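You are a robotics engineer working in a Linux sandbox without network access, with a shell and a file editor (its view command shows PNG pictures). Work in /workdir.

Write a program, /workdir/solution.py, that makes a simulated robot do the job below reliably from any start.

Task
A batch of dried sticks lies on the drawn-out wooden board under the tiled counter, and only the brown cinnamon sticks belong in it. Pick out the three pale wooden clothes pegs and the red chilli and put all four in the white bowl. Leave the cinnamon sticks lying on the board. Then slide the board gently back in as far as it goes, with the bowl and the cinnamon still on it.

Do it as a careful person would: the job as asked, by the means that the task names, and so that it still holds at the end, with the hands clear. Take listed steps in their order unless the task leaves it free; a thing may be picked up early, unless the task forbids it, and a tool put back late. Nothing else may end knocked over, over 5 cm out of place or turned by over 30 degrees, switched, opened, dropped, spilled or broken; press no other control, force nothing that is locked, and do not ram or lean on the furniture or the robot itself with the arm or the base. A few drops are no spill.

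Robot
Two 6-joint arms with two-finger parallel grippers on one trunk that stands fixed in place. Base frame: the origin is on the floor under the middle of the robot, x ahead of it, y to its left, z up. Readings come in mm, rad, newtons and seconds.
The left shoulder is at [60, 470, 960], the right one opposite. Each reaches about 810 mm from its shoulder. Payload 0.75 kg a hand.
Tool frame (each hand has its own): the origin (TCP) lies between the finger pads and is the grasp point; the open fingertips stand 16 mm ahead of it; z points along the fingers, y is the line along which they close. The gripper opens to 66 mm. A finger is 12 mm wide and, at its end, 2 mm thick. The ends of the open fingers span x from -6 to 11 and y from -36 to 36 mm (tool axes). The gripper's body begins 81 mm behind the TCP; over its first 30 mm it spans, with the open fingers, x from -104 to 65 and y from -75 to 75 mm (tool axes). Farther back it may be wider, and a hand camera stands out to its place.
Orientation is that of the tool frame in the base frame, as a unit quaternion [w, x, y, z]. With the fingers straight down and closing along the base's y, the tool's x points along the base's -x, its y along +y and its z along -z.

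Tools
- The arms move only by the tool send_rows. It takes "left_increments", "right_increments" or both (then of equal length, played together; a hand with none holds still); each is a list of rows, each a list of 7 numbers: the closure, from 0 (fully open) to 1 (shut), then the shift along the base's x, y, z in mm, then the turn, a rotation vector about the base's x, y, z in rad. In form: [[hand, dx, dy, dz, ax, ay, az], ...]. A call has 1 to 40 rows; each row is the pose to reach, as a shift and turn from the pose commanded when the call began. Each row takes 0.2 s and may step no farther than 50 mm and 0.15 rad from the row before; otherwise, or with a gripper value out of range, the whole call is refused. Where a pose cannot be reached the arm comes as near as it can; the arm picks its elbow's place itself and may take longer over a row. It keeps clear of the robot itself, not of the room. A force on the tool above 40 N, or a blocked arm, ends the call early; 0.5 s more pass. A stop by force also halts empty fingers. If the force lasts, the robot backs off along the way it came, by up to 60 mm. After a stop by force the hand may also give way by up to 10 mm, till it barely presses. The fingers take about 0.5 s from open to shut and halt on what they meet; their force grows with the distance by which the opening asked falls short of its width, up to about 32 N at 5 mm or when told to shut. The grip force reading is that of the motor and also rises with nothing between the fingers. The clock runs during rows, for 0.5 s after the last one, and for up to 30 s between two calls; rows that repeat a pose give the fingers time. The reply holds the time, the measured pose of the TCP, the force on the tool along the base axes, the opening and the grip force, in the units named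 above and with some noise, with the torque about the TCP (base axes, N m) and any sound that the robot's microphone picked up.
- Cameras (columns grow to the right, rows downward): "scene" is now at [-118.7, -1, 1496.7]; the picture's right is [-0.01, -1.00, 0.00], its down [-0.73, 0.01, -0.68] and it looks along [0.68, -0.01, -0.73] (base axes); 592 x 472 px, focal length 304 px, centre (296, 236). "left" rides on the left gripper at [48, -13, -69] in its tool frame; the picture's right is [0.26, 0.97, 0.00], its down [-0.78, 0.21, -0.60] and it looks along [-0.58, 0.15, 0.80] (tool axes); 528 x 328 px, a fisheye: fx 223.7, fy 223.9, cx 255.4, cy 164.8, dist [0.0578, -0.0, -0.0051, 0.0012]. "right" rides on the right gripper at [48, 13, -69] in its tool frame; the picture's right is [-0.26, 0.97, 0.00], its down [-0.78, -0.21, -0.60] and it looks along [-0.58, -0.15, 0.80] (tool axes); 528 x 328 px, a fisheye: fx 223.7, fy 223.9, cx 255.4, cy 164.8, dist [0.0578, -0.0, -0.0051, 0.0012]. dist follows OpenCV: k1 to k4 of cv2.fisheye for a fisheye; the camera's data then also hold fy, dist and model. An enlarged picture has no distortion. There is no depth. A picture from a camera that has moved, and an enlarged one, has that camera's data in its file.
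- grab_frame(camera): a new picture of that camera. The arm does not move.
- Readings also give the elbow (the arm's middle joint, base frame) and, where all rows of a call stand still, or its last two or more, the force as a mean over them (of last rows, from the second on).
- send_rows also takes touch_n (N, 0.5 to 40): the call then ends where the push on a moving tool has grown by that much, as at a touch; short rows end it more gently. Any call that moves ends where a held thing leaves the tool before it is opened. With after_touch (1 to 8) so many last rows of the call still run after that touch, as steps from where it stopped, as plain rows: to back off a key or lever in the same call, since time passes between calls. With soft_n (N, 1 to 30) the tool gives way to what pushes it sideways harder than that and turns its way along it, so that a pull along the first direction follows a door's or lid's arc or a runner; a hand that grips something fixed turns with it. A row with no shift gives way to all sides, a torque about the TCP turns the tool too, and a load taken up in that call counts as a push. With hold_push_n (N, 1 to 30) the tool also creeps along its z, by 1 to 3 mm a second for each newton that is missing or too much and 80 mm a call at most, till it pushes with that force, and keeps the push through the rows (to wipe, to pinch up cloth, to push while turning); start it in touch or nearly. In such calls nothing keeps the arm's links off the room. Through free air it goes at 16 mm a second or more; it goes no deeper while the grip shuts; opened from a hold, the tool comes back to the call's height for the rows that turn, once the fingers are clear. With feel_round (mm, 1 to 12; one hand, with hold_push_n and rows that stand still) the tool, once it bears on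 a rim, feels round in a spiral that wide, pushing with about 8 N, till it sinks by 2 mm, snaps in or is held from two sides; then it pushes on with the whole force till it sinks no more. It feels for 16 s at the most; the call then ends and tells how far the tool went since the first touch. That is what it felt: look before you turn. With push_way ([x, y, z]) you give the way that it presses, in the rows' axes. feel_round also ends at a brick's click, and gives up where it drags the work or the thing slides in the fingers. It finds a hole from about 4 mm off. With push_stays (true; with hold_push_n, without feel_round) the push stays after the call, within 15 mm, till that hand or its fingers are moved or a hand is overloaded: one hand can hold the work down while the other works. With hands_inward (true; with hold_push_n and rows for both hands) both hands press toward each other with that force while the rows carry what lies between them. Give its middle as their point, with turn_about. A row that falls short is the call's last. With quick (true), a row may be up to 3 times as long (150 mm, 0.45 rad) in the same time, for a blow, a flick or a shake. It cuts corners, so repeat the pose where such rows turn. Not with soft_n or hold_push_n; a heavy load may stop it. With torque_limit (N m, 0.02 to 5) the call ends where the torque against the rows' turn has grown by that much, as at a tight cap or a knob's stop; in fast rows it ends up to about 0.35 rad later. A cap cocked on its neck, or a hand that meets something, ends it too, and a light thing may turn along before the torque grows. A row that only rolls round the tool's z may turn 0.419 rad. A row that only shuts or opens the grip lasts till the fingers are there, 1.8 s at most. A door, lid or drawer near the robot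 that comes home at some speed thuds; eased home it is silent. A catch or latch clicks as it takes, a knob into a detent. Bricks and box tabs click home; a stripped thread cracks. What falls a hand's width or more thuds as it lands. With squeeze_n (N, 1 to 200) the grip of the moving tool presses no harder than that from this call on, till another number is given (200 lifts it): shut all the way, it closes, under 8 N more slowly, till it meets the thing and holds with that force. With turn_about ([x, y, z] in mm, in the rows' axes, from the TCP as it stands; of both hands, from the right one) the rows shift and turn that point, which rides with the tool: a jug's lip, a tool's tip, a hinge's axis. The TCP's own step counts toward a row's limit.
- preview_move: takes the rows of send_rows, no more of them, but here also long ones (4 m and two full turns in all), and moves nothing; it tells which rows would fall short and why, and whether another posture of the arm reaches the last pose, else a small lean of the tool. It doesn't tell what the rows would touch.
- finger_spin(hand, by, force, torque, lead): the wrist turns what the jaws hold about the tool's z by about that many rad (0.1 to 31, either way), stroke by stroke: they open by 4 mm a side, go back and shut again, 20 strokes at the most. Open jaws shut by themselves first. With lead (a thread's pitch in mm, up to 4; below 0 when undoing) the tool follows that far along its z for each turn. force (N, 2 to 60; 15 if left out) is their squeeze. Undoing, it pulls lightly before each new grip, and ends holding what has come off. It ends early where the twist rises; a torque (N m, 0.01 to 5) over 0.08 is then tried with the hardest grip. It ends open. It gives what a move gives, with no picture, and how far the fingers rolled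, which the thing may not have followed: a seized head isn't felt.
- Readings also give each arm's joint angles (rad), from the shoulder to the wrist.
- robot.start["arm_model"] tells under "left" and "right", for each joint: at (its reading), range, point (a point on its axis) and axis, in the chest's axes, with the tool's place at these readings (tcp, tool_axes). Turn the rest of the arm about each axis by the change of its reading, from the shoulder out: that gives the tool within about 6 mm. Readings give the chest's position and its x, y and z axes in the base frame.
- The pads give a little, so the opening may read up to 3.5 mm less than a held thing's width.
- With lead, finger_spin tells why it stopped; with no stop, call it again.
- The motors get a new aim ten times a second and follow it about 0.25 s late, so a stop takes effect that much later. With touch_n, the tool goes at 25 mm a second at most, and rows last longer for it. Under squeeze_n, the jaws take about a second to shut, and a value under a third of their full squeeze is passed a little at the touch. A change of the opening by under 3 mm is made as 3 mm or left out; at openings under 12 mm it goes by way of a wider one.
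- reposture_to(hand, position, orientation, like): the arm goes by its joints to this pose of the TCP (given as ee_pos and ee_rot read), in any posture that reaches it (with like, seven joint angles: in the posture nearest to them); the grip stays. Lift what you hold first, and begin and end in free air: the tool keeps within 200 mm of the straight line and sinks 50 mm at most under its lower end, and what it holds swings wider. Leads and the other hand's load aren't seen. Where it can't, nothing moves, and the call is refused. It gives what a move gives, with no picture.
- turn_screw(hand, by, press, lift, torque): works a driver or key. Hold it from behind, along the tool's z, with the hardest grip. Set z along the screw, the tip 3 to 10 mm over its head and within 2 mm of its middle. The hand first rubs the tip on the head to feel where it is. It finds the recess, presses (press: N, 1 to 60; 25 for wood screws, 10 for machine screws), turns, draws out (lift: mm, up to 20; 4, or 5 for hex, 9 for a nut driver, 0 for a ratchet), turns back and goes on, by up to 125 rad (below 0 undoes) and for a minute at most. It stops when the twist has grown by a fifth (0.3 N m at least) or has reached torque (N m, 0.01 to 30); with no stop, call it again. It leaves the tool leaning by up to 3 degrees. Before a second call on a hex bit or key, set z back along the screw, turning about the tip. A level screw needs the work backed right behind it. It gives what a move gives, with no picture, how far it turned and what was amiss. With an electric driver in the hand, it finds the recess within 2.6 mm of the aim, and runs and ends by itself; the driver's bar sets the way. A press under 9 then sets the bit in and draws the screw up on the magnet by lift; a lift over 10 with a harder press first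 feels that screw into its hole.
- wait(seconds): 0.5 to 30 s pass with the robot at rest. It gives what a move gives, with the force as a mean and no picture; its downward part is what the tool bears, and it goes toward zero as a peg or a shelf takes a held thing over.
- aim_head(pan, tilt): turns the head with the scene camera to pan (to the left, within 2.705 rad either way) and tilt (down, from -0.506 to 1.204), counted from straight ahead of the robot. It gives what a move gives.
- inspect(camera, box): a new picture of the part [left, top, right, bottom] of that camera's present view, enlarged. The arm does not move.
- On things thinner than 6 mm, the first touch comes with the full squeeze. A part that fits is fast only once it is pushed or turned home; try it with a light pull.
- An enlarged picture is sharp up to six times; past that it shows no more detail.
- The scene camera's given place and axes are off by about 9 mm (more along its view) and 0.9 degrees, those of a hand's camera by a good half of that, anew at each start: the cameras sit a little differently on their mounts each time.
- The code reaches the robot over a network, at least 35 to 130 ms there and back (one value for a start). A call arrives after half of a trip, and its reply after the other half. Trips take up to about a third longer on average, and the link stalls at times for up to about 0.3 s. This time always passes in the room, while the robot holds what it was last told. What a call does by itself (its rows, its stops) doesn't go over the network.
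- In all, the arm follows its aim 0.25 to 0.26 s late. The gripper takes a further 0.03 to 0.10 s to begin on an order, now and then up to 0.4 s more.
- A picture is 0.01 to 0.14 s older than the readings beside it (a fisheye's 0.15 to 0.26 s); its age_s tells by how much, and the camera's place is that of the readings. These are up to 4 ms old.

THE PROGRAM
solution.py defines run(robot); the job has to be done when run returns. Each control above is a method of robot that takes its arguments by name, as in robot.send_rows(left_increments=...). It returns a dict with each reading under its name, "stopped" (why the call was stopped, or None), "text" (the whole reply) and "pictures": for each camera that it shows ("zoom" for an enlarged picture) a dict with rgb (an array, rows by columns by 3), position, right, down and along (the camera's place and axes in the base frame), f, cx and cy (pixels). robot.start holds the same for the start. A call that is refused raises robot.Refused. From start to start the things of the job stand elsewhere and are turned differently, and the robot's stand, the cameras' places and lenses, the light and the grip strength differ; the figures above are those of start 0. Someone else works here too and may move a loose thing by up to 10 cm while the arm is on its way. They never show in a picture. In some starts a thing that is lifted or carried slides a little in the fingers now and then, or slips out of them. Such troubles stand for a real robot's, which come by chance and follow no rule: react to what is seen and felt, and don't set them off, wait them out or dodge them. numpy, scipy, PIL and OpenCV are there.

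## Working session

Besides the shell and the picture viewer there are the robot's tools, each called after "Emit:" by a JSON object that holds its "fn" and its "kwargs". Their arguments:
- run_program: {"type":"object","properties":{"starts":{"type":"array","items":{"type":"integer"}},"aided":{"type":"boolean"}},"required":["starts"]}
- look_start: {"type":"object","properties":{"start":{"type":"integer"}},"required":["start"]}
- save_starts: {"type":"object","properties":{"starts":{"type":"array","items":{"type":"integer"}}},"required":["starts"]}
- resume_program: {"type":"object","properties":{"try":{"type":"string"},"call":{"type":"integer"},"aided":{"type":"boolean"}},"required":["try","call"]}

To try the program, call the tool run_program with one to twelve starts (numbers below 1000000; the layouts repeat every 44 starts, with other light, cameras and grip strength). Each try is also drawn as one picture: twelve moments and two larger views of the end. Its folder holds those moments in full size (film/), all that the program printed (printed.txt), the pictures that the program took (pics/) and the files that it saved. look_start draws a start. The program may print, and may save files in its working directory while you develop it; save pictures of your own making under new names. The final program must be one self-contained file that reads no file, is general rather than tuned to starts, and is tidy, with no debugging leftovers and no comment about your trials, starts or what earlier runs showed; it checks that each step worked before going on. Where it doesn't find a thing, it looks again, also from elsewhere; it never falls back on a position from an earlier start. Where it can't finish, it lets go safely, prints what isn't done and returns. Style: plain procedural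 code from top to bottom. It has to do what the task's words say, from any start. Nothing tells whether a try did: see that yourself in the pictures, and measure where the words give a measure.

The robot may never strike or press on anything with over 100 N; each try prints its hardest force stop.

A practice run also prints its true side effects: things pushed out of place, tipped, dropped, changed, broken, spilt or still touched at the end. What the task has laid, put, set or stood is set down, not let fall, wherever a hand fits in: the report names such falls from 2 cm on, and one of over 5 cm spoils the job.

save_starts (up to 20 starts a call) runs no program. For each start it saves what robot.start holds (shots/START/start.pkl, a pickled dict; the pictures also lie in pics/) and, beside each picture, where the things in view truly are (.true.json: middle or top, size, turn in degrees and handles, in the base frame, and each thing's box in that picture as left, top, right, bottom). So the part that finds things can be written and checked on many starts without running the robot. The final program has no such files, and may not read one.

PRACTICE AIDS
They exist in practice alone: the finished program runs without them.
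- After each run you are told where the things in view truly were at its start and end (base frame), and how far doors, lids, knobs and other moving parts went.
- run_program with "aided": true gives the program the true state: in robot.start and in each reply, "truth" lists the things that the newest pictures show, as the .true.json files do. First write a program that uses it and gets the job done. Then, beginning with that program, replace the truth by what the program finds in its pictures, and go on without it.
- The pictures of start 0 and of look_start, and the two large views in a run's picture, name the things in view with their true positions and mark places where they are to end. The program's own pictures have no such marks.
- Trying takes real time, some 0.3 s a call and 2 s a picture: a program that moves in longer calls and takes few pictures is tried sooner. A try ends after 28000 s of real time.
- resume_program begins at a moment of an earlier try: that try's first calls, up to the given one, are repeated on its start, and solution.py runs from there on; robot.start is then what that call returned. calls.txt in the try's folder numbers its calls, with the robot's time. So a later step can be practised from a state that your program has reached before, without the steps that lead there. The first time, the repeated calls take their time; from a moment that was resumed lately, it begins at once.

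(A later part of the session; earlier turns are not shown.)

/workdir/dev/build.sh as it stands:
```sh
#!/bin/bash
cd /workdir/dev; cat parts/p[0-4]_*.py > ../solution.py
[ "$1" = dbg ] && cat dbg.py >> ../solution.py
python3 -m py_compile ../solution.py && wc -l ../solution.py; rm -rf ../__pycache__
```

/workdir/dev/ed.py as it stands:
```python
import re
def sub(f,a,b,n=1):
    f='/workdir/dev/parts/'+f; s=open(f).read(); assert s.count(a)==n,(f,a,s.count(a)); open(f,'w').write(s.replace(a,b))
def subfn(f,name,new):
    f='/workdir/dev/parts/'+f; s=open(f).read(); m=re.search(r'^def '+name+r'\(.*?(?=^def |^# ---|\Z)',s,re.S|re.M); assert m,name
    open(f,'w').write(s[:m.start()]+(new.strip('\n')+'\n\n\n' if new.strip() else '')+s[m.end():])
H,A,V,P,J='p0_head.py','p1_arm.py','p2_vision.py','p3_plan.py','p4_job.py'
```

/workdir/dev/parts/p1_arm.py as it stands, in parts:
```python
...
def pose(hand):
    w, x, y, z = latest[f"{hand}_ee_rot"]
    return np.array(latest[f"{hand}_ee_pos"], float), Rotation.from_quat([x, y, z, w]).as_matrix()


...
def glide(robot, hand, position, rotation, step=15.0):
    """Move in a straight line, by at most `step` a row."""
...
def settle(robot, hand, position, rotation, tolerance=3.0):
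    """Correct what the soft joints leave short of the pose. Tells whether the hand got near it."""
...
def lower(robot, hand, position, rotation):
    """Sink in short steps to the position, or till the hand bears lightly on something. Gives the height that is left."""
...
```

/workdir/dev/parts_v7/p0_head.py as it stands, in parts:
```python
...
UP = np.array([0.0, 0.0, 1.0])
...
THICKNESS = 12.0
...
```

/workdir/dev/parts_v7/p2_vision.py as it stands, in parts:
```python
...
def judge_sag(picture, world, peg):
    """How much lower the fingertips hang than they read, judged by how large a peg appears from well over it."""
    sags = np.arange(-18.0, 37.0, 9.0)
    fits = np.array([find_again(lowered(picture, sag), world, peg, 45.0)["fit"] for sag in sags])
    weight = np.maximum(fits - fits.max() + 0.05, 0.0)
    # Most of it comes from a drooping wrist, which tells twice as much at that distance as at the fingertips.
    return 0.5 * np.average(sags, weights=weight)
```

```bash
cd /workdir; cat dev/parts/p3_plan.py
```

```text
# ---------------------------------------------------------------- planning

def shortfall(value, wanted, scale):
    return (np.maximum(wanted - value, 0.0) / scale) ** 2


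def from_bowl(world, points, hollow=False):
    """Distance of the points from the bowl, taken as solid or, for a hand that reaches in, as a wall."""
    radius, height = norm(level(points - world["bowl"])), points[..., 2] - world["bowl"][2] + RIM_HEIGHT
    wall = radius - np.interp(height, BOWL_PROFILE[:, 1], BOWL_PROFILE[:, 0])
    if hollow:
        wall = np.abs(wall + 2.0) - 2.0
    return np.where(height > RIM_HEIGHT, np.hypot(np.maximum(wall, 0.0), height - RIM_HEIGHT), 0.9 * wall)


def from_counter(world, points):
    beside = np.maximum(np.maximum(points[..., 2] - COUNTER_TOP, RAIL_BOTTOM - points[..., 2]), 0.0)
    return np.hypot(np.maximum(world["counter"] - on_board(world, points)[0], 0.0), beside)


def hover(position, rotation, height):
    """The place this high over a pose: straight above it at first, then back along the fingers."""
    straight = min(height, 18.0)
    return position + straight * UP + (height - straight) * rotation[..., 2] / rotation[..., 2:, 2]


def reach_cost(hand, position, rotation, heights):
    """What it costs to come near the arm's limits at the pose(s) and over them."""
    slack = np.min([solve_joints(hand, hover(position, rotation, height), rotation)[1] for height in heights], 0)
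    return np.where(slack > 2.0, shortfall(slack, 22.0, 10.0), np.inf)


def room_cost(world, position, rotation, opening, things, heights):
    """What it costs to bring the gripper near the bowl, the furniture and these things."""
    fingers, body = gripper_points(opening)
    points = np.vstack([fingers, body])
    room = np.full(len(position), np.inf)
    for height in heights:
        placed = carried(points, hover(position, rotation, height), rotation)
        room = np.min([room, from_bowl(world, placed).min(1), from_counter(world, placed).min(1),
                       placed[:, len(fingers):, 2].min(1) - BOARD_TOP], 0)
    cost = np.where(room > 2.0, shortfall(room, 25.0, 9.0), np.inf)
    low = carried(np.vstack([fingers[:48], gripper_points(THICKNESS)[0][:48], body]), position, rotation)
    for thing in things:
        gap = from_thing(thing, low).min(1)
        cost += np.where(gap > -1.0, shortfall(gap, 13.0, 4.0 if thing["kind"] == "cinnamon" else 6.0), np.inf)
    return cost


def sweep_cost(thing, point, skew, others):
    """What it costs when fingers that close askew at the point(s) swing the thing toward these others."""
    spine = np.linspace(-0.5, 0.5, 9) * (LENGTH[thing["kind"]] - THICKNESS) - ((point - thing["at"]) @ unit(thing["yaw"]))[:, None]
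    swept = point[:, None] + spine[..., None] * unit(thing["yaw"] + np.outer([0.0, 0.5, 1.0], skew))[:, :, None]
    cost = np.zeros(len(point))
    for other in others:
        gap = from_thing(other, swept).min(-1) - THICKNESS / 2
        cost += shortfall(gap.min(0), np.minimum(gap[0], 14.0), 3.0 if other["kind"] == "cinnamon" else 8.0)
    return cost


def cheapest(cost, extra):
    """The index and cost of the best candidate. The dearer `extra` cost is only worked out as far as needed."""
    order = np.argsort(cost)
    best, least = order[0], np.inf
    for first in range(0, len(order), 400):
        batch = order[first:first + 400]
        batch = batch[cost[batch] < least]
        if len(batch) == 0:
            break
        total = cost[batch] + extra(batch)
        if total.min() < least:
            best, least = batch[total.argmin()], total.min()
    return best, least


def tip_down(point, rotation, opening):
    """The TCP's place(s) at which the fingertips just touch the board on either side of the point."""
    lowest = 5.0 * np.abs(rotation[..., 2, 0]) + opening / 2 * np.abs(rotation[..., 2, 1])
    return level(point) + (BOARD_TOP + lowest)[..., None] * UP - FINGERTIP * rotation[..., 2]


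def change_cost(hand, thing, keep, rotation, offset):
    """What it costs to repeat what has failed more than once, or to depart from the plan `keep`."""
    cost = sum(2.0 * (norm(turn_between(failed["rotation"], rotation)) < 0.15) for failed in thing["tried"][1:] if failed["hand"] == hand)
    if keep is None:
        return cost
    return cost + (norm(turn_between(keep["rotation"], rotation)) / 0.25) ** 2 + ((offset - keep["offset"]) / 14) ** 2


def plan_rake(hand, world, thing, others, keep):
    """How this hand can set its shut fingertips down beyond the thing, and draw it to where it is easier to take."""
    turn, pitch, share, beyond = grid(np.arange(-60, 61, 15), (34, 40, 45, 52), np.linspace(-0.36, 0.36, 7), (0, 8, 16, 24, 32))
    heading = bearing(thing["at"] - SHOULDER[hand]) + np.radians(turn)
    rotation, ahead, axis = attitude(heading, np.radians(pitch)), unit(heading), unit(thing["yaw"])
    offset, shift = share * LENGTH[thing["kind"]], -(beyond + RAKE)[:, None] * ahead
    position = tip_down(thing["at"] + np.outer(offset, axis) + beyond[:, None] * ahead, rotation, 0.0)
    spine = thing["at"] + np.outer(np.linspace(-0.4, 0.4, 5) * LENGTH[thing["kind"]], axis)
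    way = spine + np.array([0.3, 0.6, 1.0])[:, None, None, None] * shift[:, None]
    free = np.min([inside_edge(world, way) - 10.0, from_bowl(world, way), *[from_thing(other, way) for other in others]], 0).min((0, 2))
    cost = (turn / 60) ** 2 + (share / 0.3) ** 2 + ((beyond - 32) / 14) ** 2 + ((pitch - 34) / 35) ** 2 + shortfall(free, 30.0, 12.0)
    cost = np.where((free > THICKNESS) & (np.abs(ahead @ axis) < 0.9), cost, np.inf)
    cost += change_cost(hand, thing, keep, rotation, offset) + 2.0 * sum("rake" in failed for failed in thing["tried"])
    cost += reach_cost(hand, position, rotation, (0.0, NEAR_HEIGHT, FAR_HEIGHT)) + reach_cost(hand, position + shift, rotation, (0.0,))
    points = np.vstack(gripper_points(46.0))

    def room(i):
        placed = np.hstack([carried(points, position[i] + step, rotation[i]) for step in (18.0 * UP, 0.0, shift[i] / 2, shift[i])])
        gap = np.min([from_bowl(world, placed) - 22.0, from_counter(world, placed),
                      *[from_thing(other, placed) for other in others]], 0).min(1)
        return np.where(gap > 2.0, shortfall(gap, 20.0, 9.0), np.inf)

    best, total = cheapest(cost, room)
    return {"hand": hand, "position": position[best], "rotation": rotation[best], "opening": 46.0, "offset": offset[best],
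            "rake": shift[best], "cost": total}


def plan_grasp(hand, world, thing, keep=None):
    """The best way for this hand to take the thing, or else to rake it out first; with `keep`, one near that earlier plan."""
    end, skew, pitch, roll, offset = grid((0, 180), (0, -12, 12, -24, 24, -35, 35, -45, 45), (-15, 0, 10, 20, 28, 34, 40, 45, 52),
                                          (0, -8, 8, -15, 15), np.arange(-3, 4) * 0.12 * LENGTH[thing["kind"]])
    rotation = attitude(thing["yaw"] + np.radians(end + skew), np.radians(pitch), np.radians(roll))
    point = thing["at"] + offset[:, None] * unit(thing["yaw"] + np.radians(end))
    others = [other for other in world["things"] if other is not thing and norm(other["at"] - thing["at"]) < 220.0]
    share = offset / LENGTH[thing["kind"]]    # a thing taken by its very end springs out of the fingers
    cost = (skew / 25) ** 2 + (roll / 10) ** 2 + (5.5 * share) ** 2 + (share / 0.28) ** 8 + ((pitch - 22) / 35) ** 2
    cost += sweep_cost(thing, point, np.radians(skew), others) + change_cost(hand, thing, keep, rotation, offset)
    width = THICKNESS / np.cos(np.radians(skew)) + 16.0 * np.abs(np.tan(np.radians(skew)))
    # A leaning finger is lowest behind its tip, and of two the higher one needs the longer way to come down.
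    point = point + (7.0 * np.sin(np.radians(skew)) + 0.3 * roll)[:, None] * unit(thing["yaw"] + np.radians(end + 90))
    plans = []
    for opening in (46.0, 34.0, 25.0, 58.0):
        position = tip_down(point, rotation, opening)
        play = (opening - width) / 2
        base = np.where(play > 4.0, cost + shortfall(play, 14.0, 6.0), np.inf) + (opening * np.sin(np.radians(roll)) / 6) ** 2
        best, total = cheapest(base + reach_cost(hand, position, rotation, (0.0, NEAR_HEIGHT, FAR_HEIGHT)),
                               lambda i: room_cost(world, position[i], rotation[i], opening, others, (0.0, NEAR_HEIGHT, 60.0)))
        plans.append({"hand": hand, "position": position[best], "rotation": rotation[best], "opening": opening,
                      "offset": offset[best], "cost": total})
    # Far out, a grasp that misses may push the thing beyond reach.
    if min(plan["cost"] for plan in plans) + max(norm(level(thing["at"] - SHOULDER[hand])) - 720.0, 0.0) / 10.0 > 7.0:
        plans.append(plan_rake(hand, world, thing, others, keep))
    return min(plans, key=lambda plan: plan["cost"])


def hold_of(kind, rotation, offset):
    """How a thing that was taken off the board in this attitude lies in the tool frame."""
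    axis = np.cross(rotation[:, 1], UP)
    axis /= norm(axis)
    middle = FINGERTIP * rotation[:, 2] + (THICKNESS / 2 - 5.0 * abs(rotation[2, 0])) * UP - offset * axis
    ends = middle + np.outer([-0.5, 0.5], axis) * (LENGTH[kind] - THICKNESS)
    return {"kind": kind, "middle": middle @ rotation, "axis": axis @ rotation, "ends": ends @ rotation}


def plan_lift(hand, world, hold):
    """How far to move sideways in lifting, so that the held thing keeps well over the board."""
    position, rotation = pose(hand)
    way, length = grid(np.arange(0, 360, 20), np.arange(0, 81, 16))
    drift = length[:, None] * unit(np.radians(way))
    rotations, climb = np.tile(rotation, (len(drift), 1, 1)), CLEAR_HEIGHT - BOARD_TOP - STRAIGHT_LIFT
    cost = (length / 80) ** 2 + shortfall(inside_edge(world, position + rotation @ hold["middle"] + drift), 80.0, 25.0)
    for share in (0.3, 0.6, 1.0):
        passing = position + STRAIGHT_LIFT * UP + share * (drift + climb * UP)
        sagged = passing - 15.0 * UP
        cost += reach_cost(hand, passing, rotations, (0.0,)) + room_cost(world, sagged, rotations, THICKNESS, [], (0.0,))
        cost += shortfall(from_bowl(world, carried(hold["ends"], sagged, rotations)).min(1), 28.0, 8.0)
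    return drift[cost.argmin()]


def plan_release(hand, world, hold):
    """The best pose in which to lay the held thing in the bowl, on what is there already."""
    pile = world["bowl"][2] - RIM_HEIGHT + BOARD_TOP + PILE[min(len(world["in_bowl"]), len(PILE) - 1)]
    outward = bearing(world["bowl"] - SHOULDER[hand])
    turn, pitch, roll, short, height = grid((0, -20, 20, -40, 40), np.arange(5, 46, 5), (0, -12, 12), (-8, 0, 8, 16), np.arange(6, 39, 4))
    rotation = attitude(outward + np.radians(turn), np.radians(pitch), np.radians(roll))
    middle = level(world["bowl"]) - short[:, None] * unit(outward) + (pile + height)[:, None] * UP
    position = middle - rotation @ hold["middle"]
    ends = carried(hold["ends"], position, rotation)
    # One end may stand out over the rim, but not the middle.
    inside = -from_bowl(world, np.minimum(ends, [np.inf, np.inf, world["bowl"][2]])) - 4.0
    fits = np.minimum(inside.min(1), ends[..., 2].min(1) - pile + 1.0) - THICKNESS / 2
    cost = (height / 14) ** 2 + (short / 12) ** 2 + (turn / 60) ** 2 + (roll / 20) ** 2 + shortfall(fits, 4.0, 4.0)
    cost = np.where((fits > 0.0) & (middle[:, 2] < world["bowl"][2]), cost, np.inf)
    cost += reach_cost(hand, position, rotation, (0.0, NEAR_HEIGHT, FAR_HEIGHT))
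    points = np.vstack(gripper_points(RELEASE_OPENING))

    def room(i):
        placed = carried(points, position[i], rotation[i])
        gap = np.minimum(from_bowl(world, placed, hollow=True), from_counter(world, placed)).min(1)
        return np.where(gap > 3.0, shortfall(gap, 16.0, 6.0), np.inf)

    best, total = cheapest(cost, room)
    return {"position": position[best], "rotation": rotation[best], "fall": height[best], "cost": total}


def plan_relay(hand, world, hold, facing):
    """Where on the board to lay the held thing, level as it was taken, so that the other hand can take it."""
    other = "left" if hand == "right" else "right"
    inward, left = board_axes(world)
    depth, side, turn = grid(np.arange(50, 260, 25), np.arange(-200, 201, 25), np.arange(-180, 180, 15))
    spot = world["front"] + depth[:, None] * inward + side[:, None] * left + THICKNESS / 2 * UP
    rotation = Rotation.from_euler("z", turn, degrees=True).as_matrix() @ facing
    position, axis = spot - rotation @ hold["middle"], rotation @ hold["axis"]
    ends = spot[:, None] + np.outer([-0.5, 0.0, 0.5], np.ones(3)) * LENGTH[hold["kind"]] * axis[:, None]
    gap = np.min([inside_edge(world, ends) - 10.0, from_bowl(world, ends) - 35.0,
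                  *[from_thing(thing, ends) for thing in world["things"]]], 0).min(1)
    cost = np.where(gap > 15.0, shortfall(gap, 45.0, 15.0), np.inf) + reach_cost(hand, position, rotation, (0.0, NEAR_HEIGHT, FAR_HEIGHT))
    takes = [attitude(bearing(way * axis), np.radians(pitch)) for way in (1, -1) for pitch in (15, 33)]
    costs = np.array([reach_cost(other, tip_down(spot, take, 46.0), take, (0.0, NEAR_HEIGHT, FAR_HEIGHT)) for take in takes])
    take = np.array(takes)[costs.argmin(0), np.arange(len(spot))]

    def room(i):
        return (room_cost(world, position[i], rotation[i], RELEASE_OPENING, world["things"], (0.0, 60.0))
                + room_cost(world, tip_down(spot[i], take[i], 46.0), take[i], 46.0, world["things"], (0.0, 60.0)))

    best, total = cheapest(cost + costs.min(0) + (norm(level(position - pose(hand)[0])) / 300) ** 2, room)
    return {"position": position[best], "rotation": rotation[best], "cost": total}


def travel_left(world, spots, leeway):
    """How much farther the board may go in with the bowl on these spots.

    The bowl is too tall to pass under the counter, and it must not end out of place: it has to stay
    within the leeway either of its place on the board or of its place in the room.
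    """
    depth, side = on_board(world, spots)
    forward, aside = world["bowl_place"][0] - depth, world["bowl_place"][1] - side
    till_astray = forward - world["slid"] + np.sqrt(np.maximum(leeway ** 2 - aside ** 2, 0.0))
    till_astray = np.where(np.hypot(forward, aside) < leeway, np.inf, np.where(np.abs(aside) < leeway, till_astray, -np.inf))
    return np.minimum(np.minimum(world["counter"] - depth - RIM_RADIUS - 4.0, world["counter"] - BOARD_HOME + 16.0), till_astray)


def bowl_shift(world, length):
    """How the bowl moves when it is drawn this far toward the front, and steered."""
    inward, left = board_axes(world)
    aside = world["steer"] * (1.0 - np.exp(-np.abs(length) / RIM_RADIUS))
    return np.multiply.outer(aside, left) - np.multiply.outer(length, inward)


def plan_draw(world, gain):
    """How far to draw the bowl toward the front so that the board goes in farthest. None unless that gains so much."""
    length = np.arange(-80.0, 360.0, 2.0)
    shift = bowl_shift(world, length)
    spots = world["bowl"] + shift
    worth = travel_left(world, spots, LEEWAY - 6.0) - 0.02 * np.abs(length)
    worth[inside_edge(world, spots) < BOWL_PROFILE[0, 0] + 12.0] = -np.inf
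    way = level(world["bowl"]) + np.linspace(0.0, 1.0, 20)[:, None, None] * shift + (BOARD_TOP + THICKNESS / 2) * UP
    for thing in world["things"]:
        gap = from_thing(thing, way) - BOWL_PROFILE[1, 0]
        worth[gap.min(0) < np.minimum(gap[0] - 0.5, 6.0)] = -np.inf
    secure = inside_edge(world, world["bowl"]) > BOWL_PROFILE[0, 0]
    staying = travel_left(world, world["bowl"], LEEWAY) if secure else -np.inf
    if abs(world["steer"]) > 16.0:    # only a draw of some length, forward or back, straightens a bowl that has turned
        worth[np.abs(length) < 44.0] = staying = -np.inf
    return length[worth.argmax()] if worth.max() > staying + gain else None


def plan_hook(hand, world, length):
    """How this hand can hook one fingertip inside the bowl and draw it this far toward the front.

    The bowl swings into line behind the fingertip and turns as it does. So the fingertip runs along
    the line that the bowl stood on, which also undoes what an earlier draw has turned.
    """
    inward, left = board_axes(world)
    aside = np.clip(world["steer"], -30.0, 30.0)
    pull, ahead = -np.sign(length) * inward, np.sqrt(HOOK_RADIUS ** 2 - aside ** 2)
    way, turn, pitch, roll = grid((-1, 1), (0, 15, 30, 40, 50), np.arange(0, 43, 7), np.arange(-21, 29, 7))
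    rotation = attitude(bearing(pull) + np.radians(way * (90 - turn)), np.radians(pitch), np.radians(way * roll))
    tip = way[:, None] * HOOK_OPENING / 2 * rotation[..., 1] + FINGERTIP * rotation[..., 2]
    # A leaning finger bears on the bowl not with its very tip, but higher up.
    beyond = 8.0 * (rotation[..., 2] @ left) / -rotation[..., 2, 2]
    touch = world["bowl"] + np.outer(aside + beyond, left) + ahead * pull - HOOK_DEPTH * UP - tip
    start, shift = touch - 13.0 * pull, (13.0 + abs(length) + 0.6 * (HOOK_RADIUS - ahead)) * pull
    cost = ((pitch / 35) ** 2 + (turn / 60) ** 2 + ((roll - 7) / 20) ** 2
            + reach_cost(hand, start, rotation, (0.0, 36.0, 90.0)) + reach_cost(hand, start + shift, rotation, (0.0, 60.0)))
    fingers, body = gripper_points(HOOK_OPENING)
    flank = fingers[(fingers[:, 1] > 0) & (fingers[:, 2] < FINGERTIP - 10.0)]

    def room(i):
        placed = np.hstack([carried(np.vstack([fingers, body]), hover(start[i], rotation[i], height), rotation[i]) for height in (0.0, 18.0, 36.0)])
        gap = np.minimum(from_bowl(world, placed, hollow=True), from_counter(world, placed) - 10.0).min(1)
        placed = carried(flank * np.where([False, True, False], way[i, None, None], 1.0), touch[i] - 10.0 * UP, rotation[i])
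        clear = np.where(placed[..., 2] < world["bowl"][2], -from_bowl(world, placed) - 4.0, np.inf).min(1)
        return np.where(gap > 3.0, shortfall(gap, 12.0, 5.0) + shortfall(clear, 3.0, 3.5), np.inf)

    best, total = cheapest(cost, room)
    return {"hand": hand, "position": start[best], "rotation": rotation[best], "shift": shift, "cost": total}


def plan_push(hand, world, distance):
    """Where and how this hand's shut fingers can push on the board's edge over the whole distance."""
    inward, left = board_axes(world)
    side, turn, pitch = grid(np.arange(-215, 216, 10), np.arange(-75, 76, 15), (15, 25, 35))
    depth = BOARD_NOSE * (1 - np.sqrt(1 - (side / BOARD_HALF_WIDTH) ** 2))
    rotation = attitude(world["heading"] + np.radians(turn), np.radians(pitch))
    position = (world["front"] + np.outer(depth - 5.0, inward) + np.outer(side, left)
                - 0.65 * BOARD_THICKNESS * UP - FINGERTIP * rotation[..., 2])
    cost = (side / 130) ** 2 + (turn / 50) ** 2 + ((pitch - 25) / 15) ** 2
    cost = cost + reach_cost(hand, position - PUSH_RUN_UP * inward, rotation, (0.0, NEAR_HEIGHT, 130.0))
    for share in (0.5, 1.0):
        cost = cost + reach_cost(hand, position + (share * distance + 10.0) * inward, rotation, (0.0,))
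    points = np.vstack(gripper_points(0.0))

    def room(i):
        placed = carried(points, position[i], rotation[i])
        gap = np.min([from_bowl(world, placed) - 15.0, from_counter(world, placed + distance * inward),
                      *[from_thing(thing, placed) + 15.0 for thing in world["things"]]], 0).min(1)
        return np.where(gap > 10.0, shortfall(gap, 35.0, 10.0), np.inf)

    best, total = cheapest(cost, room)
    return {"hand": hand, "position": position[best], "rotation": rotation[best], "cost": total}
```

```bash
cd /workdir; cat dev/parts/p4_job.py
```

```text
# ---------------------------------------------------------------- looking

def overview(robot, scene):
    """An enlarged picture of the board from the head camera, whose height is corrected."""
    return lowered(robot.inspect(camera="scene", box=scene["box"])["pictures"]["zoom"], scene["sag"])


def hand_picture(robot, hand):
    """A picture from the hand's camera, with the part that the lens and the fingers leave clear."""
    latest.update(robot.grab_frame(camera=hand))
    picture = latest["pictures"][hand]
    rows, columns = np.indices(picture["rgb"].shape[:2])
    covered = np.hypot(columns - picture["cx"], rows - picture["cy"]) > 1.15 * picture["f"]
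    fingers = gripper_points(latest[f"{hand}_opening"])[0]
    for side in (-1, 1):
        covered |= fill_hull(rows.shape, project(picture, carried(fingers[side * fingers[:, 1] > 0], *pose(hand))))
    return dict(picture, clear=~grow(covered, 10))


def look_down(robot, hand, spot):
    """A picture of this spot from as nearly straight above as the hand reaches."""
    outward = level(spot - SHOULDER[hand])
    place = SHOULDER[hand] + np.clip(norm(outward) - 30.0, 480.0, 670.0) * unit(bearing(outward)) + 20.0 * UP
    closure[hand] = 0.0
    # Rolled over, the hand has its camera on the far side.
    swing(robot, hand, place, attitude(bearing(outward), 0.7) @ Rotation.from_euler("z", 2.6).as_matrix())
    picture = hand_picture(robot, hand)
    park(robot, hand)
    return picture


def sight_bowl(robot, hand, world):
    """The middle of the bowl's rim as this hand finds it from where it is, or None."""
    picture, position = hand_picture(robot, hand), pose(hand)[0]
    rough = find_bowl(picture, world, world["bowl"], 130.0)[0]
    guesses = [world["bowl"], *[cast(picture, rough, RIM_HEIGHT + error) for error in (-16.0, -4.0, 8.0)]]
    middle, normal, fit = max((fit_rim(picture, guess) for guess in guesses), key=lambda rim: rim[2])
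    return position + Rotation.from_rotvec(np.cross(normal, UP)).apply(middle - position) if fit > 0.4 else None


def find_board(robot):
    """Turn the head until the board is in view, and measure it. Gives None if it is nowhere."""
    for pan, tilt in ((0.05, 0.78), (0.4, 0.8), (-0.35, 0.8), (0.05, 0.6)):
        robot.aim_head(pan=pan, tilt=tilt)
        picture = robot.grab_frame(camera="scene")["pictures"]["scene"]
        rough = spot_board(picture)
        inward, left = board_axes(rough)
        depth, side = np.array([(-70, 0), (10, 250), (10, -250), (200, 380), (200, -380), (560, 360), (560, -360)]).T
        corners = project(picture, rough["front"] + np.outer(depth, inward) + np.outer(side, left))
        size = np.array(picture["rgb"].shape[1::-1])
        box = [int(value) for value in (*np.clip(corners.min(0), 0, size - 20), *np.clip(corners.max(0), 20, size))]
        board = fit_board(overview(robot, {"box": box, "sag": 0.0}), rough)
        if board["fit"] > 0.6:
            return dict(board, box=box)
    return None


def measure_slide(picture, scene):
    """How far the board has gone in since it was first seen."""
    wood, inward = woodness(picture), board_axes(scene)[0]
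    points, normals = board_outline(scene, picture["position"])
    nose = normals @ inward < -0.5
    slides = np.arange(-60.0, scene["counter"] - 100.0)
    fits = [edge_contrast(picture, wood, points[nose] + slide * inward, normals[nose], 5.0).mean() for slide in slides]
    return slides[np.argmax(fits)]


def shift_world(world, offset):
    world["front"], world["bowl"] = world["front"] + offset, world["bowl"] + offset
    world["offset"] = world["offset"] + offset
    for thing in world["things"]:
        thing["at"] = thing["at"] + offset


def note_bowl(scene, world):
    """Keep track of the bowl's own place on the board, and of how far the hands' pulls have swung it aside."""
    here = np.array(on_board(world, world["bowl"]))
    moved = here - scene["bowl_seen"]
    if scene["pulled"]:
        scene["swung"] += moved[1]
    elif norm(moved) > 38.0:    # seen for the first time, or moved by more than a finger's nudge
        scene["bowl_place"] = scene["bowl_place"] + moved
    scene.update(bowl_seen=here, pulled=False)
    astray = scene["bowl_place"][1] - here[1]
    world.update(bowl_place=scene["bowl_place"], steer=np.clip(-scene["swung"], astray - 15.0, astray + 15.0))


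def survey(robot, scene):
    """Where the board, the bowl and the things are now, as the hands would find them. None without a bowl."""
    for hand in SHOULDER:
        park(robot, hand)
    # Where the head doesn't find the bowl in two pictures, each hand looks for it.
    for hand in (None, None, *SHOULDER):
        picture = overview(robot, scene)
        slid, inward = measure_slide(picture, scene), board_axes(scene)[0]
        world = {"front": scene["front"] + slid * inward, "heading": scene["heading"], "counter": scene["counter"] - slid,
                 "slid": slid, "in_bowl": scene["in_bowl"], "offset": np.zeros(3)}
        middle = world["front"] + 230.0 * inward
        world["bowl"], fit = find_bowl(look_down(robot, hand, middle) if hand else picture, world, middle, 330.0)
        if fit > 0.45:
            note_bowl(scene, world)
            world["things"] = credible(scene, world, find_things(picture, world, 5.0))
            shift_world(world, np.median(scene["offsets"] or np.zeros((1, 3)), 0))
            return world
    return None


def credible(scene, world, things):
    """These finds, each with the grasps tried on it, without those that are likely to be no thing at all."""
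    sure = [thing["kind"] for thing in things if thing["fit"] > SURE_FIT[thing["kind"]]]
    kept = []
    for thing in things:
        kind = thing["kind"]
        thing["tried"] = [grasp for grasp, place in scene["tried"] if norm(place - on_board(world, thing["at"])) < 15.0]
        missing = WANTED.get(kind, np.inf) - scene["in_bowl"].count(kind)
        clear, expected = (True, missing > 0) if thing["fit"] > SURE_FIT[kind] else (False, missing > sure.count(kind))
        if kind not in WANTED or (clear and expected) or ((clear or expected) and len(thing["tried"]) < 2):
            kept.append(thing)
    return kept


def strays_among(things):
    return [thing for thing in things if thing["kind"] in WANTED]


def look_behind_bowl(robot, scene, world):
    """Look down with the hands' cameras for pegs and chilli that the bowl hides from the head."""
    hidden = level(world["bowl"]) + 90.0 * unit(bearing(world["bowl"]))
    for hand in sorted(SHOULDER, key=lambda hand: norm(hidden - SHOULDER[hand])):
        picture = look_down(robot, hand, hidden)
        bowl, fit = find_bowl(picture, world, world["bowl"], 50.0)
        things = find_things(picture, dict(world, bowl=bowl if fit > 0.3 else world["bowl"]), 8.0)
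        strays = strays_among(credible(scene, world, [thing for thing in things if norm(level(thing["at"] - hidden)) < 100.0]))
        if strays:
            return strays
    return []


# ---------------------------------------------------------------- pegs and chilli

def holding(hand):
    return 3.0 < latest[f"{hand}_opening"] < 17.0


def close_in(robot, scene, world, thing, grasp):
    """Bring the open fingers just over the thing, under the hand's camera. Gives the grasp as it stands then, or None."""
    hand, height, radius, sag = grasp["hand"], FAR_HEIGHT, 60.0 if thing["tried"] else 36.0, 0.0
    closure[hand] = 1.0 - grasp["opening"] / FULL_OPENING
    if not swing(robot, hand, hover(grasp["position"], grasp["rotation"], height), grasp["rotation"]):
        return None
    for _ in range(6):
        picture = hand_picture(robot, hand)
        if height == FAR_HEIGHT and thing["kind"] == "peg":
            sag = judge_sag(picture, world, thing)
        seen = find_again(lowered(picture, sag), world, thing, radius)
        miss = level(seen["at"] - thing["at"])
        moved = abs(np.sin(seen["yaw"] - thing["yaw"])) > 0.4 or norm(miss) > radius
        if moved or seen["fit"] < FAINT * SURE_FIT[thing["kind"]]:
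            return None
        # Distances are what a low camera tells least well, and along the thing they matter little.
        lengthwise = (miss @ unit(seen["yaw"])) * unit(seen["yaw"])
        shift_world(world, miss - lengthwise * (height == NEAR_HEIGHT))
        thing["yaw"] = seen["yaw"]
        earlier, grasp = grasp, plan_grasp(hand, world, thing, keep=grasp)
        if np.isinf(grasp["cost"]) and height > NEAR_HEIGHT:
            shift_world(world, -lengthwise)
            grasp = plan_grasp(hand, world, thing, keep=earlier)
        if np.isinf(grasp["cost"]):
            return None
        scene["offsets"].append(world["offset"])
        closure[hand] = 1.0 - grasp["opening"] / FULL_OPENING
        position, rotation = pose(hand)
        astray = norm(level(hover(grasp["position"], grasp["rotation"], height) - position))
        if height == NEAR_HEIGHT and astray < 7.0 and norm(turn_between(rotation, grasp["rotation"])) < 0.12:
            return grasp
        height, radius = max(height - 45.0, NEAR_HEIGHT), 36.0
        if not settle(robot, hand, hover(grasp["position"], grasp["rotation"], height), grasp["rotation"], tolerance=height / 5):
            return None
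    return None


def touch_down(robot, thing, plan, dodge):
    """Set the fingertips on the board as planned. Where one comes down on the thing instead, move ahead by `dodge`."""
    hand, rotation = plan["hand"], plan["rotation"]
    ahead = unit(bearing(-rotation[:, 0]))
    # A thing that was missed before most likely lies farther off than it looks.
    position = plan["position"] + 5.0 * min(len(thing["tried"]), 3) * ahead
    if lower(robot, hand, position - 14.0 * UP, rotation) > 14.0 + 0.7 * THICKNESS and dodge:
        glide(robot, hand, pose(hand)[0] + 14.0 * UP + dodge * ahead, rotation)
        lower(robot, hand, position + dodge * ahead - 14.0 * UP, rotation)


def rake(robot, thing, plan):
    """Set the shut fingertips down just beyond the thing, and draw it nearer."""
    hand = plan["hand"]
    open_to(robot, hand, 0.0)
    touch_down(robot, thing, plan, 10.0)
    glide(robot, hand, level(plan["position"] + plan["rake"]) + pose(hand)[0][2] * UP, plan["rotation"], step=6.0)


def pick(robot, world, thing, grasp):
    """Go down till the fingertips touch the board, and lift the thing. Gives the hold, or None."""
    hand, closing = grasp["hand"], grasp["rotation"][:, 1]
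    askew, rolled = abs(closing @ unit(thing["yaw"])) > 0.45, abs(closing[2]) > 0.1
    touch_down(robot, thing, grasp, -12.0 * askew)
    hold = hold_of(thing["kind"], pose(hand)[1], grasp["offset"])
    shut(robot, hand, SQUEEZE[thing["kind"]], 12.0 * rolled)
    if not holding(hand):
        open_to(robot, hand, grasp["opening"])
        return None
    (position, rotation), drift = pose(hand), plan_lift(hand, world, hold)
    top = CLEAR_HEIGHT - BOARD_TOP + 18.0
    climbs = np.linspace(0.0, top, 11)[1:, None]
    shares = np.maximum(climbs - STRAIGHT_LIFT, 0.0) / (top - STRAIGHT_LIFT)
    follow(robot, hand, position + climbs * UP + shares * drift, np.tile(rotation, (len(climbs), 1, 1)))
    return hold if holding(hand) else None


def let_go(robot, hand):
    """Open a little and draw the fingers out. Tells whether they held the thing till then."""
    held = holding(hand)
    open_to(robot, hand, RELEASE_OPENING)
    rise(robot, hand, CLEAR_HEIGHT)
    return held


def put_in_bowl(robot, hand, world, hold):
    """Carry the held thing to the bowl under the hand's camera, and lay it in. Tells whether it did."""
    height = FAR_HEIGHT
    for _ in range(12):
        release = plan_release(hand, world, hold)
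        if np.isinf(release["cost"]) or not holding(hand):
            return False
        over = hover(release["position"], release["rotation"], height)
        if height == FAR_HEIGHT:
            arrived = rise(robot, hand, CLEAR_HEIGHT) and swing(robot, hand, over, release["rotation"])
        else:
            arrived = settle(robot, hand, over, release["rotation"], tolerance=height / 5)
        if not arrived:
            height = FAR_HEIGHT
        elif height > NEAR_HEIGHT:
            bowl = sight_bowl(robot, hand, world)
            if bowl is None:
                return False
            miss, world["bowl"] = norm(bowl - world["bowl"]), bowl
            if miss > 35.0:
                height = FAR_HEIGHT
            elif miss < 12.0 or height == FAR_HEIGHT:
                height = max(height - 45.0, NEAR_HEIGHT)
        elif lower(robot, hand, release["position"], release["rotation"]) < min(20.0, 45.0 - release["fall"]):
            return let_go(robot, hand)
        else:
            height = FAR_HEIGHT
    return False


def lay_on_board(robot, hand, world, hold, grasp):
    """Lay the held thing down on a free place that the other hand reaches, or else back where it was."""
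    rise(robot, hand, CLEAR_HEIGHT)
    relay = plan_relay(hand, world, hold, grasp["rotation"])
    position, rotation = ((grasp if np.isinf(relay["cost"]) else relay)[key] for key in ("position", "rotation"))
    swing(robot, hand, hover(position, rotation, FAR_HEIGHT), rotation)
    if holding(hand):
        settle(robot, hand, hover(position, rotation, NEAR_HEIGHT), rotation, tolerance=8.0)
        lower(robot, hand, position - 8.0 * UP, rotation)
    let_go(robot, hand)


def choose(world, strays):
    """The thing to take next with its grasp, and whether that hand reaches into the bowl."""
    to_bowl = {hand: plan_release(hand, world, hold_of("peg", attitude(0.0, 0.45), 0.0))["cost"] for hand in SHOULDER}
    limit = min(max(7.0, min(to_bowl.values())), 15.0)
    options = []
    for thing in strays:
        ways = []
        for hand in SHOULDER:
            grasp, direct = plan_grasp(hand, world, thing), to_bowl[hand] <= limit
            tries = sum(failed["hand"] == hand for failed in thing["tried"][1:])
            detour = 3.0 * ("rake" in grasp) + (0.3 * to_bowl[hand] if direct else 5.0)
            ways.append((grasp["cost"] + detour + (2.0 * tries ** 2 if tries < 7 else np.inf), grasp, direct))
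        cost, grasp, direct = min(ways, key=lambda way: way[0])
        later = 7.0 * (not direct) + 10.0 * (thing["kind"] != "chilli") + 30.0 * (thing["fit"] < SURE_FIT[thing["kind"]])
        options.append((cost + later, thing, grasp, direct))
    return min(options, key=lambda option: option[0])


def sort_things(robot, scene):
    """Put the pegs and the chilli in the bowl. Gives what isn't done, or None."""
    for _ in range(36):
        world = survey(robot, scene)
        if world is None:
            return "the bowl was not found"
        strays = strays_among(world["things"])
        if not strays and len(scene["in_bowl"]) < sum(WANTED.values()):
            strays = look_behind_bowl(robot, scene, world)
            world["things"] += strays
        if not strays:
            return None
        cost, thing, grasp, direct = choose(world, strays)
        hindered = np.isinf(cost) or grasp["cost"] > 12.0 or not (direct or "rake" in grasp)
        if hindered and draw_bowl(robot, scene, world):
            continue
        if np.isinf(cost) and len(thing["tried"]) > 2:
            return f"a {thing['kind']} lies where no hand can take it"
        scene["tried"].append((grasp, np.array(on_board(world, thing["at"]))))
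        if np.isinf(cost):
            continue
        hand, grasp = grasp["hand"], close_in(robot, scene, world, thing, grasp)
        if grasp and "rake" in grasp:
            rake(robot, thing, grasp)
            continue
        hold = grasp and pick(robot, world, thing, grasp)
        if hold is None:
            continue
        world["things"] = [other for other in world["things"] if other is not thing]
        if direct and put_in_bowl(robot, hand, world, hold):
            scene["in_bowl"].append(thing["kind"])
        elif holding(hand):
            lay_on_board(robot, hand, world, hold, grasp)
    return "a peg or the chilli is still on the board"


# ---------------------------------------------------------------- the bowl and the board

def hook_bowl(robot, scene, world, hook):
    """Reach into the bowl under the hand's camera and pull. Tells whether the hand got as far as the bowl."""
    hand, position, rotation, shift = (hook[key] for key in ("hand", "position", "rotation", "shift"))
    closure[hand] = 1.0 - HOOK_OPENING / FULL_OPENING
    if not swing(robot, hand, hover(position, rotation, 90.0), rotation):
        return False
    for height, doubt in ((55.0, 42.0), (36.0, 22.0)):
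        bowl = sight_bowl(robot, hand, world)
        if bowl is None:
            return False
        miss = bowl - world["bowl"]
        position, world["bowl"], world["offset"] = position + miss, bowl, world["offset"] + level(miss)
        scene["offsets"].append(world["offset"])
        if norm(level(miss)) > doubt or not settle(robot, hand, hover(position, rotation, height), rotation, tolerance=height / 7):
            return False
    if lower(robot, hand, position, rotation) < 8.0:
        send(robot, hand, [[0.0, 0.0, 12.0, 0.0, 0.0, 0.0]])    # takes up the play of the joints
        for share in np.linspace(0.0, 1.0, int(norm(shift) / 20.0) + 2)[1:]:
            if not glide(robot, hand, position + share * shift, rotation, step=7.0):
                break
        glide(robot, hand, pose(hand)[0] + 6.0 * UP - 12.0 * shift / norm(shift), rotation, step=7.0)
    return True


def draw_bowl(robot, scene, world):
    """Where the bowl would stop the board early, draw it forward on the board. Tells whether that was tried."""
    length = plan_draw(world, 3.0 + 1.5 * scene["draws"])
    if length is None or scene["draws"] >= 9:
        return False
    # A long way is gone in two draws, so that the second can straighten the bowl.
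    length -= 90.0 * (length > 130.0)
    hook = min((plan_hook(hand, world, length) for hand in SHOULDER), key=lambda plan: plan["cost"])
    if np.isinf(hook["cost"]):
        return False
    scene["draws"] += 1
    way, goal = np.sign(length), np.array(on_board(world, world["bowl"] + bowl_shift(world, length)))
    allowance = scene["allowance"].get((hook["hand"], way), np.zeros(2))
    hook["shift"] *= 1.0 + allowance[0] / norm(hook["shift"])
    hook["position"] -= allowance[1] * board_axes(world)[1]
    if hook_bowl(robot, scene, world, hook):
        scene["pulled"] = True
        lost = (way, 1.0) * (scene["bowl_seen"] - goal) if survey(robot, scene) else [np.inf]
        # A hand falls short and aside by much the same each time, unless its finger has slipped out.
        if lost[0] < 22.0:
            scene["allowance"][hook["hand"], way] = np.clip(allowance + 0.8 * lost, (-8.0, -12.0), (25.0, 12.0))
    return True


def make_room(robot, scene):
    """Set the bowl where it lets the board go in farthest. Gives what isn't done, or None."""
    while True:
        world = survey(robot, scene)
        if world is None:
            return "the bowl was not found"
        if not draw_bowl(robot, scene, world):
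            return None


def push_board(robot, scene, world, goal):
    """Push the board in slowly, watching its edge, till it has slid this far. Tells whether it met its stop first."""
    push = min((plan_push(hand, world, goal - world["slid"]) for hand in SHOULDER), key=lambda plan: plan["cost"])
    if np.isinf(push["cost"]):
        return False
    hand, rotation, inward = push["hand"], push["rotation"], board_axes(world)[0]
    start = push["position"] - PUSH_RUN_UP * inward
    closure[hand] = 1.0
    if not (swing(robot, hand, hover(start, rotation, 130.0), rotation) and settle(robot, hand, start, rotation, tolerance=8.0)
            and settle(robot, hand, start + 25.0 * inward, rotation, tolerance=6.0)):
        return False
    slid, pressed, home = world["slid"], 0.0, False
    for _ in range(40):
        gone = (pose(hand)[0] - start) @ inward
        slipped_off = gone - (slid - world["slid"]) > PUSH_RUN_UP + 45.0
        if slid > goal - 2.0 or slipped_off or home or pressed > 40.0:
            break
        step = np.clip(0.5 * (goal - slid), 4.0, 25.0)
        if not glide(robot, hand, start + (gone + step) * inward, rotation, step=step / 4):
            pressed = np.inf
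        gain = (pose(hand)[0] - start) @ inward - gone
        pressed = pressed + step - gain if gain < 0.35 * step else 0.0
        slid = measure_slide(overview(robot, scene), scene)
        home = pressed > 11.0 and scene["counter"] - slid < BOARD_HOME + 16.0
    glide(robot, hand, pose(hand)[0] - 60.0 * inward, rotation)
    return home


def slide_board_in(robot, scene):
    """Slide the board in till it meets its stop or the bowl allows no more. Gives what isn't done, or None."""
    world = survey(robot, scene)
    if world is None:
        return "the bowl was not found"
    goal = world["slid"] + max(travel_left(world, world["bowl"], LEEWAY) - 3.0, 0.0)
    for _ in range(4):
        home = push_board(robot, scene, world, goal)
        world = survey(robot, scene)
        if world is None:
            return "the bowl is no longer seen on the board"
        if home:
            return None
        if world["slid"] > goal - 8.0:
            short = world["counter"] - BOARD_HOME
            if short > 10.0:
                print(f"The board is in as far as the bowl allows, about {short:.0f} mm short of its own stop.")
            return None
    return "the board would not slide in all the way"


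def do_job(robot):
    """Gives what isn't done, or None."""
    for hand in SHOULDER:
        park(robot, hand)
    scene = find_board(robot)
    if scene is None:
        return "the board was not found"
    scene.update(offsets=[], tried=[], in_bowl=[], draws=0, allowance={},
                 bowl_place=np.zeros(2), bowl_seen=np.zeros(2), pulled=False, swung=0.0)
    # Drawing the bowl forward may uncover something, so the board is looked over once more.
    problem = sort_things(robot, scene) or make_room(robot, scene) or sort_things(robot, scene)
    if problem:
        return f"{problem}, so the board stays out"
    if len(scene["in_bowl"]) < sum(WANTED.values()):
        print(f"Only {len(scene['in_bowl'])} things were laid in the bowl, but no other peg or chilli is to be seen on the board.")
    return slide_board_in(robot, scene)


def run(robot):
    latest.update(robot.start)
    closure.update(left=0.0, right=0.0)
    problem = do_job(robot)
    for hand in SHOULDER:
        if closure[hand] == 1.0 and holding(hand):
            position, rotation = pose(hand)
            lower(robot, hand, level(position) + BOARD_TOP * UP, rotation)
            let_go(robot, hand)
        park(robot, hand)
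    if problem:
        print(f"Not done: {problem}.")
```

```bash
cd /workdir/dev; cp -r parts parts_v8; python3 - <<'EOF'
from ed import *
sub(V,"    return 0.5 * np.average(sags, weights=weight)","    return np.interp(np.average(sags, weights=weight), (-18.0, 0.0, 36.0), (-3.0, 1.5, 19.0))")
sub(J,'''    if lower(robot, hand, position - 14.0 * UP, rotation) > 14.0 + 0.7 * THICKNESS and dodge:
        glide(robot, hand, pose(hand)[0] + 14.0 * UP + dodge * ahead, rotation)
        lower(robot, hand, position + dodge * ahead - 14.0 * UP, rotation)
''','''    high = lower(robot, hand, position - 14.0 * UP, rotation) - 14.0
    if high > 0.7 * THICKNESS and dodge:
        glide(robot, hand, pose(hand)[0] + 14.0 * UP + dodge * ahead, rotation)
        lower(robot, hand, position + dodge * ahead - 14.0 * UP, rotation)
    elif high < -THICKNESS:    # the fingertips have sunk past the board's edge
        settle(robot, hand, position, rotation)
''')
sub(J,"        if fit > 0.45:\n            note_bowl","        if fit > (0.45 if hand else 0.36):\n            note_bowl")
EOF
cat dbg.py; cat lp.sh; ls ../runs | tail -15
```

```text
# ================= debug wrapper (practice only)
import sys, functools, pickle, time, traceback
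np.set_printoptions(precision=1, suppress=True, linewidth=200)
LOG = open("log.txt", "w"); REC = []
def log(*a): print(*a, file=LOG, flush=True)
def _ang(R):
    a = Rotation.from_matrix(R).as_euler('ZXY', degrees=True); return (round(a[0]), round((360 - a[2]) % 360 - 180), round(a[1]))
def _fmt(v):
        return '{' + ' '.join(f"{k}={_fmt(x)}" for k, x in v.items() if k not in ('rgb', 'clear', 'right', 'down', 'along', 'dist', 'box', 'offsets')) + '}'
    if isinstance(v, (list, tuple)): return '[' + ', '.join(_fmt(x) for x in v) + ']'
    if isinstance(v, np.ndarray): return str(_ang(v)) if v.shape == (3, 3) else str(v)
    if isinstance(v, (float, np.floating)): return f"{v:.2f}"
    return str(v)
class Spy:
    def __init__(s, r): s.r = r; s.n = 0; s.truth = {}
    def __getattr__(s, k):
        f = getattr(s.r, k)
        if k in ('start', 'Refused'): return f
        def g(**kw):
            try: r = f(**kw)
            except s.r.Refused as e: log('REFUSED', k, kw, e); print('REFUSED', s.n, e); raise
            s.n += 1
            if r.get('truth') and r.get('pictures'):
                s.truth = r['truth']
                log('      TRUTH', ' '.join(f"{t['name'].split()[-1]}{[round(x) for x in t['centre']]}{t.get('yaw', t.get('now'))}" + (f"T{t['tilt']}" if t.get('tilt') else '') for t in s.truth))
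            if k == 'send_rows':
                h = 'left' if 'left_increments' in kw else 'right'; rows = kw[h + '_increments']
                extra = [l for l in r['text'].split('\n') if not l.startswith(('left_', 'right_', 'chest', 'head', 'clock', 'left joints', 'right joints'))]
                log(f"   #{s.n} t{r['clock']:.0f} {h[0]} n{len(rows)} d{np.array(rows[-1][1:4])} a{np.degrees(rows[-1][4:])} -> {np.array(r[h+'_ee_pos'])} F{np.array(r[h+'_wrist_force'])} op{r[h+'_opening']} g{r[h+'_grasp_force']}", r['stopped'] or '', ' '.join(extra)[:300])
                CALLS.append((s.n, h, rows, {k: v for k, v in r.items() if k.startswith(h) or k in ('clock', 'stopped')}))
                if r['stopped'] or any(w in r['text'] for w in ('thud', 'knock', 'clink', 'heard')): print(f"#{s.n}", (r['stopped'] or ' '.join(extra))[:90])
            else: log(f"   #{s.n} {k} {kw}")
            return r
        return g
CALLS = []
def _trace(name):
    f = globals()[name]
    @functools.wraps(f)
    def g(*a, **k):
        if name == 'find_again' and sys._getframe(1).f_code.co_name != 'close_in': return f(*a, **k)
        if name in BIG: log(f"> {name}", _fmt([x for x in a[1:] if not (isinstance(x, dict) and ('things' in x or 'box' in x))]))
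        snap = pickle.dumps([({kk: vv for kk, vv in x.items() if kk not in ('rgb', 'clear')} if isinstance(x, dict) else x) for x in a]) if name in KEEP else None
        r = f(*a, **k)
        if name in KEEP: REC.append(dict(name=name, call=SPY.n, args=pickle.loads(snap), result=r, truth=SPY.truth, latest={k: v for k, v in latest.items() if k.startswith(('left', 'right'))}))
        log(f"< {name}", _fmt(r))
        if name in SAY and (not r or name in ('lay_on_board', 'look_behind_bowl')): print(f"#{SPY.n} {name}", _fmt(r)[:100])
        return r
    globals()[name] = g
BIG = ('touch_down', 'rake', 'close_in', 'pick', 'put_in_bowl', 'lay_on_board', 'draw_bowl', 'hook_bowl', 'push_board', 'lower', 'settle', 'look_behind_bowl')
KEEP = ('find_again', 'find_bowl', 'find_things', 'measure_slide')
SAY = ('rake', 'close_in', 'hook_bowl', 'pick', 'put_in_bowl', 'lay_on_board', 'look_behind_bowl')
for _n in BIG + ('find_board', 'survey', 'find_again', 'find_bowl', 'find_things', 'measure_slide', 'plan_relay', 'plan_draw', 'plan_hook', 'sight_bowl', 'fit_rim', 'plan_push', 'choose', 'plan_lift', 'judge_sag'): _trace(_n)
_run = run
def run(robot):
    global SPY
    SPY = Spy(robot); t0 = time.time()
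    try: _run(SPY)
    except Exception: traceback.print_exc(); print(traceback.format_exc()[-900:])
    print('calls', SPY.n, 'clock', latest['clock'], 'real', round(time.time() - t0))
    pickle.dump(dict(rec=REC, calls=CALLS), open('rec.pkl', 'wb'))
#!/bin/bash
# the story of the pegs in a run: choices, outcomes and true places
python3 - "$1" "${2:-0}" <<'PY'
import re,sys,numpy as np
last=None;n=0;pl={}
def plan(l):
    m=re.findall(r'\{hand=(\w)\w+ position=\[\s*(\S+)\s+(\S+)\s+\S+?\s*\] rotation=\((.*?)\) opening=(\d+)\S* offset=(\S+)( rake=\[.*?\])? cost=([^}]+)\}',l)
    if not m: return 'None'
    h,x,y,r,o,f,k,c=m[-1]; return f"{h} ({r}) w{o} o{float(f):.0f}{re.sub(' +',' ',k)} c{c}"
def at(l):
    m=re.search(r'kind=(\w+) at=\[\s*(\S+)\s+(\S+).*?yaw=(\S+) fit=([\d.]+)',l); return f"{m[1]}({float(m[2]):.0f},{float(m[3]):.0f}) y{np.degrees(float(m[4]))%180:.0f} f{m[5]}" if m else "?"
for l in open(sys.argv[1]+'/log.txt'):
    m=re.match(r'   #(\d+) ',l)
    if m: n=int(m[1])
    if 'TRUTH' in l:
        t=' '.join(f"{k[0]}({x},{y}{',z'+z if int(z)>808 and k!='bowl' else ''})y{float(a)%180:.0f}" for k,x,y,z,a in re.findall(r'(peg|chilli|bowl)\[(\d+), (-?\d+), (\d+)\](-?[\d.]+)',l) if k=='bowl' or int(z)<809)
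    if n<int(sys.argv[2]): continue
    if l.startswith("< choose") and "kind=" in l: print(f"#{n} TRUE",t); print('    choose',at(l),plan(l),'direct' if l.rstrip().endswith('True]') else 'relay')
    if l.startswith('< judge_sag'): print('      sag',l.split()[-1],end='')
    if l.startswith('< find_again'): print('  ',at(l),end='')
    if l.startswith('< close_in'): print('\n      close_in',plan(l))
    if l.startswith('< lower'): low=l.split()[-1]
    if l.startswith(('< pick','< rake')): print(f'      #{n}',l.split()[1],'FAIL' if 'pick None' in l else '','low',round(float(low)-14))
    if l.startswith(('< hook_bowl','< lay_on','< put_in')): print(f'      #{n}',l[2:].strip())
PY
035_start41
035_start6
035_start9
036_start155
036_start157
036_start158
036_start162
036_start163
036_start165
036_start199
036_start202
036_start221
036_start232
036_start265
036_start309
```

```bash
cd /workdir; dev/build.sh dbg
```

```text
1412 ../solution.py
```

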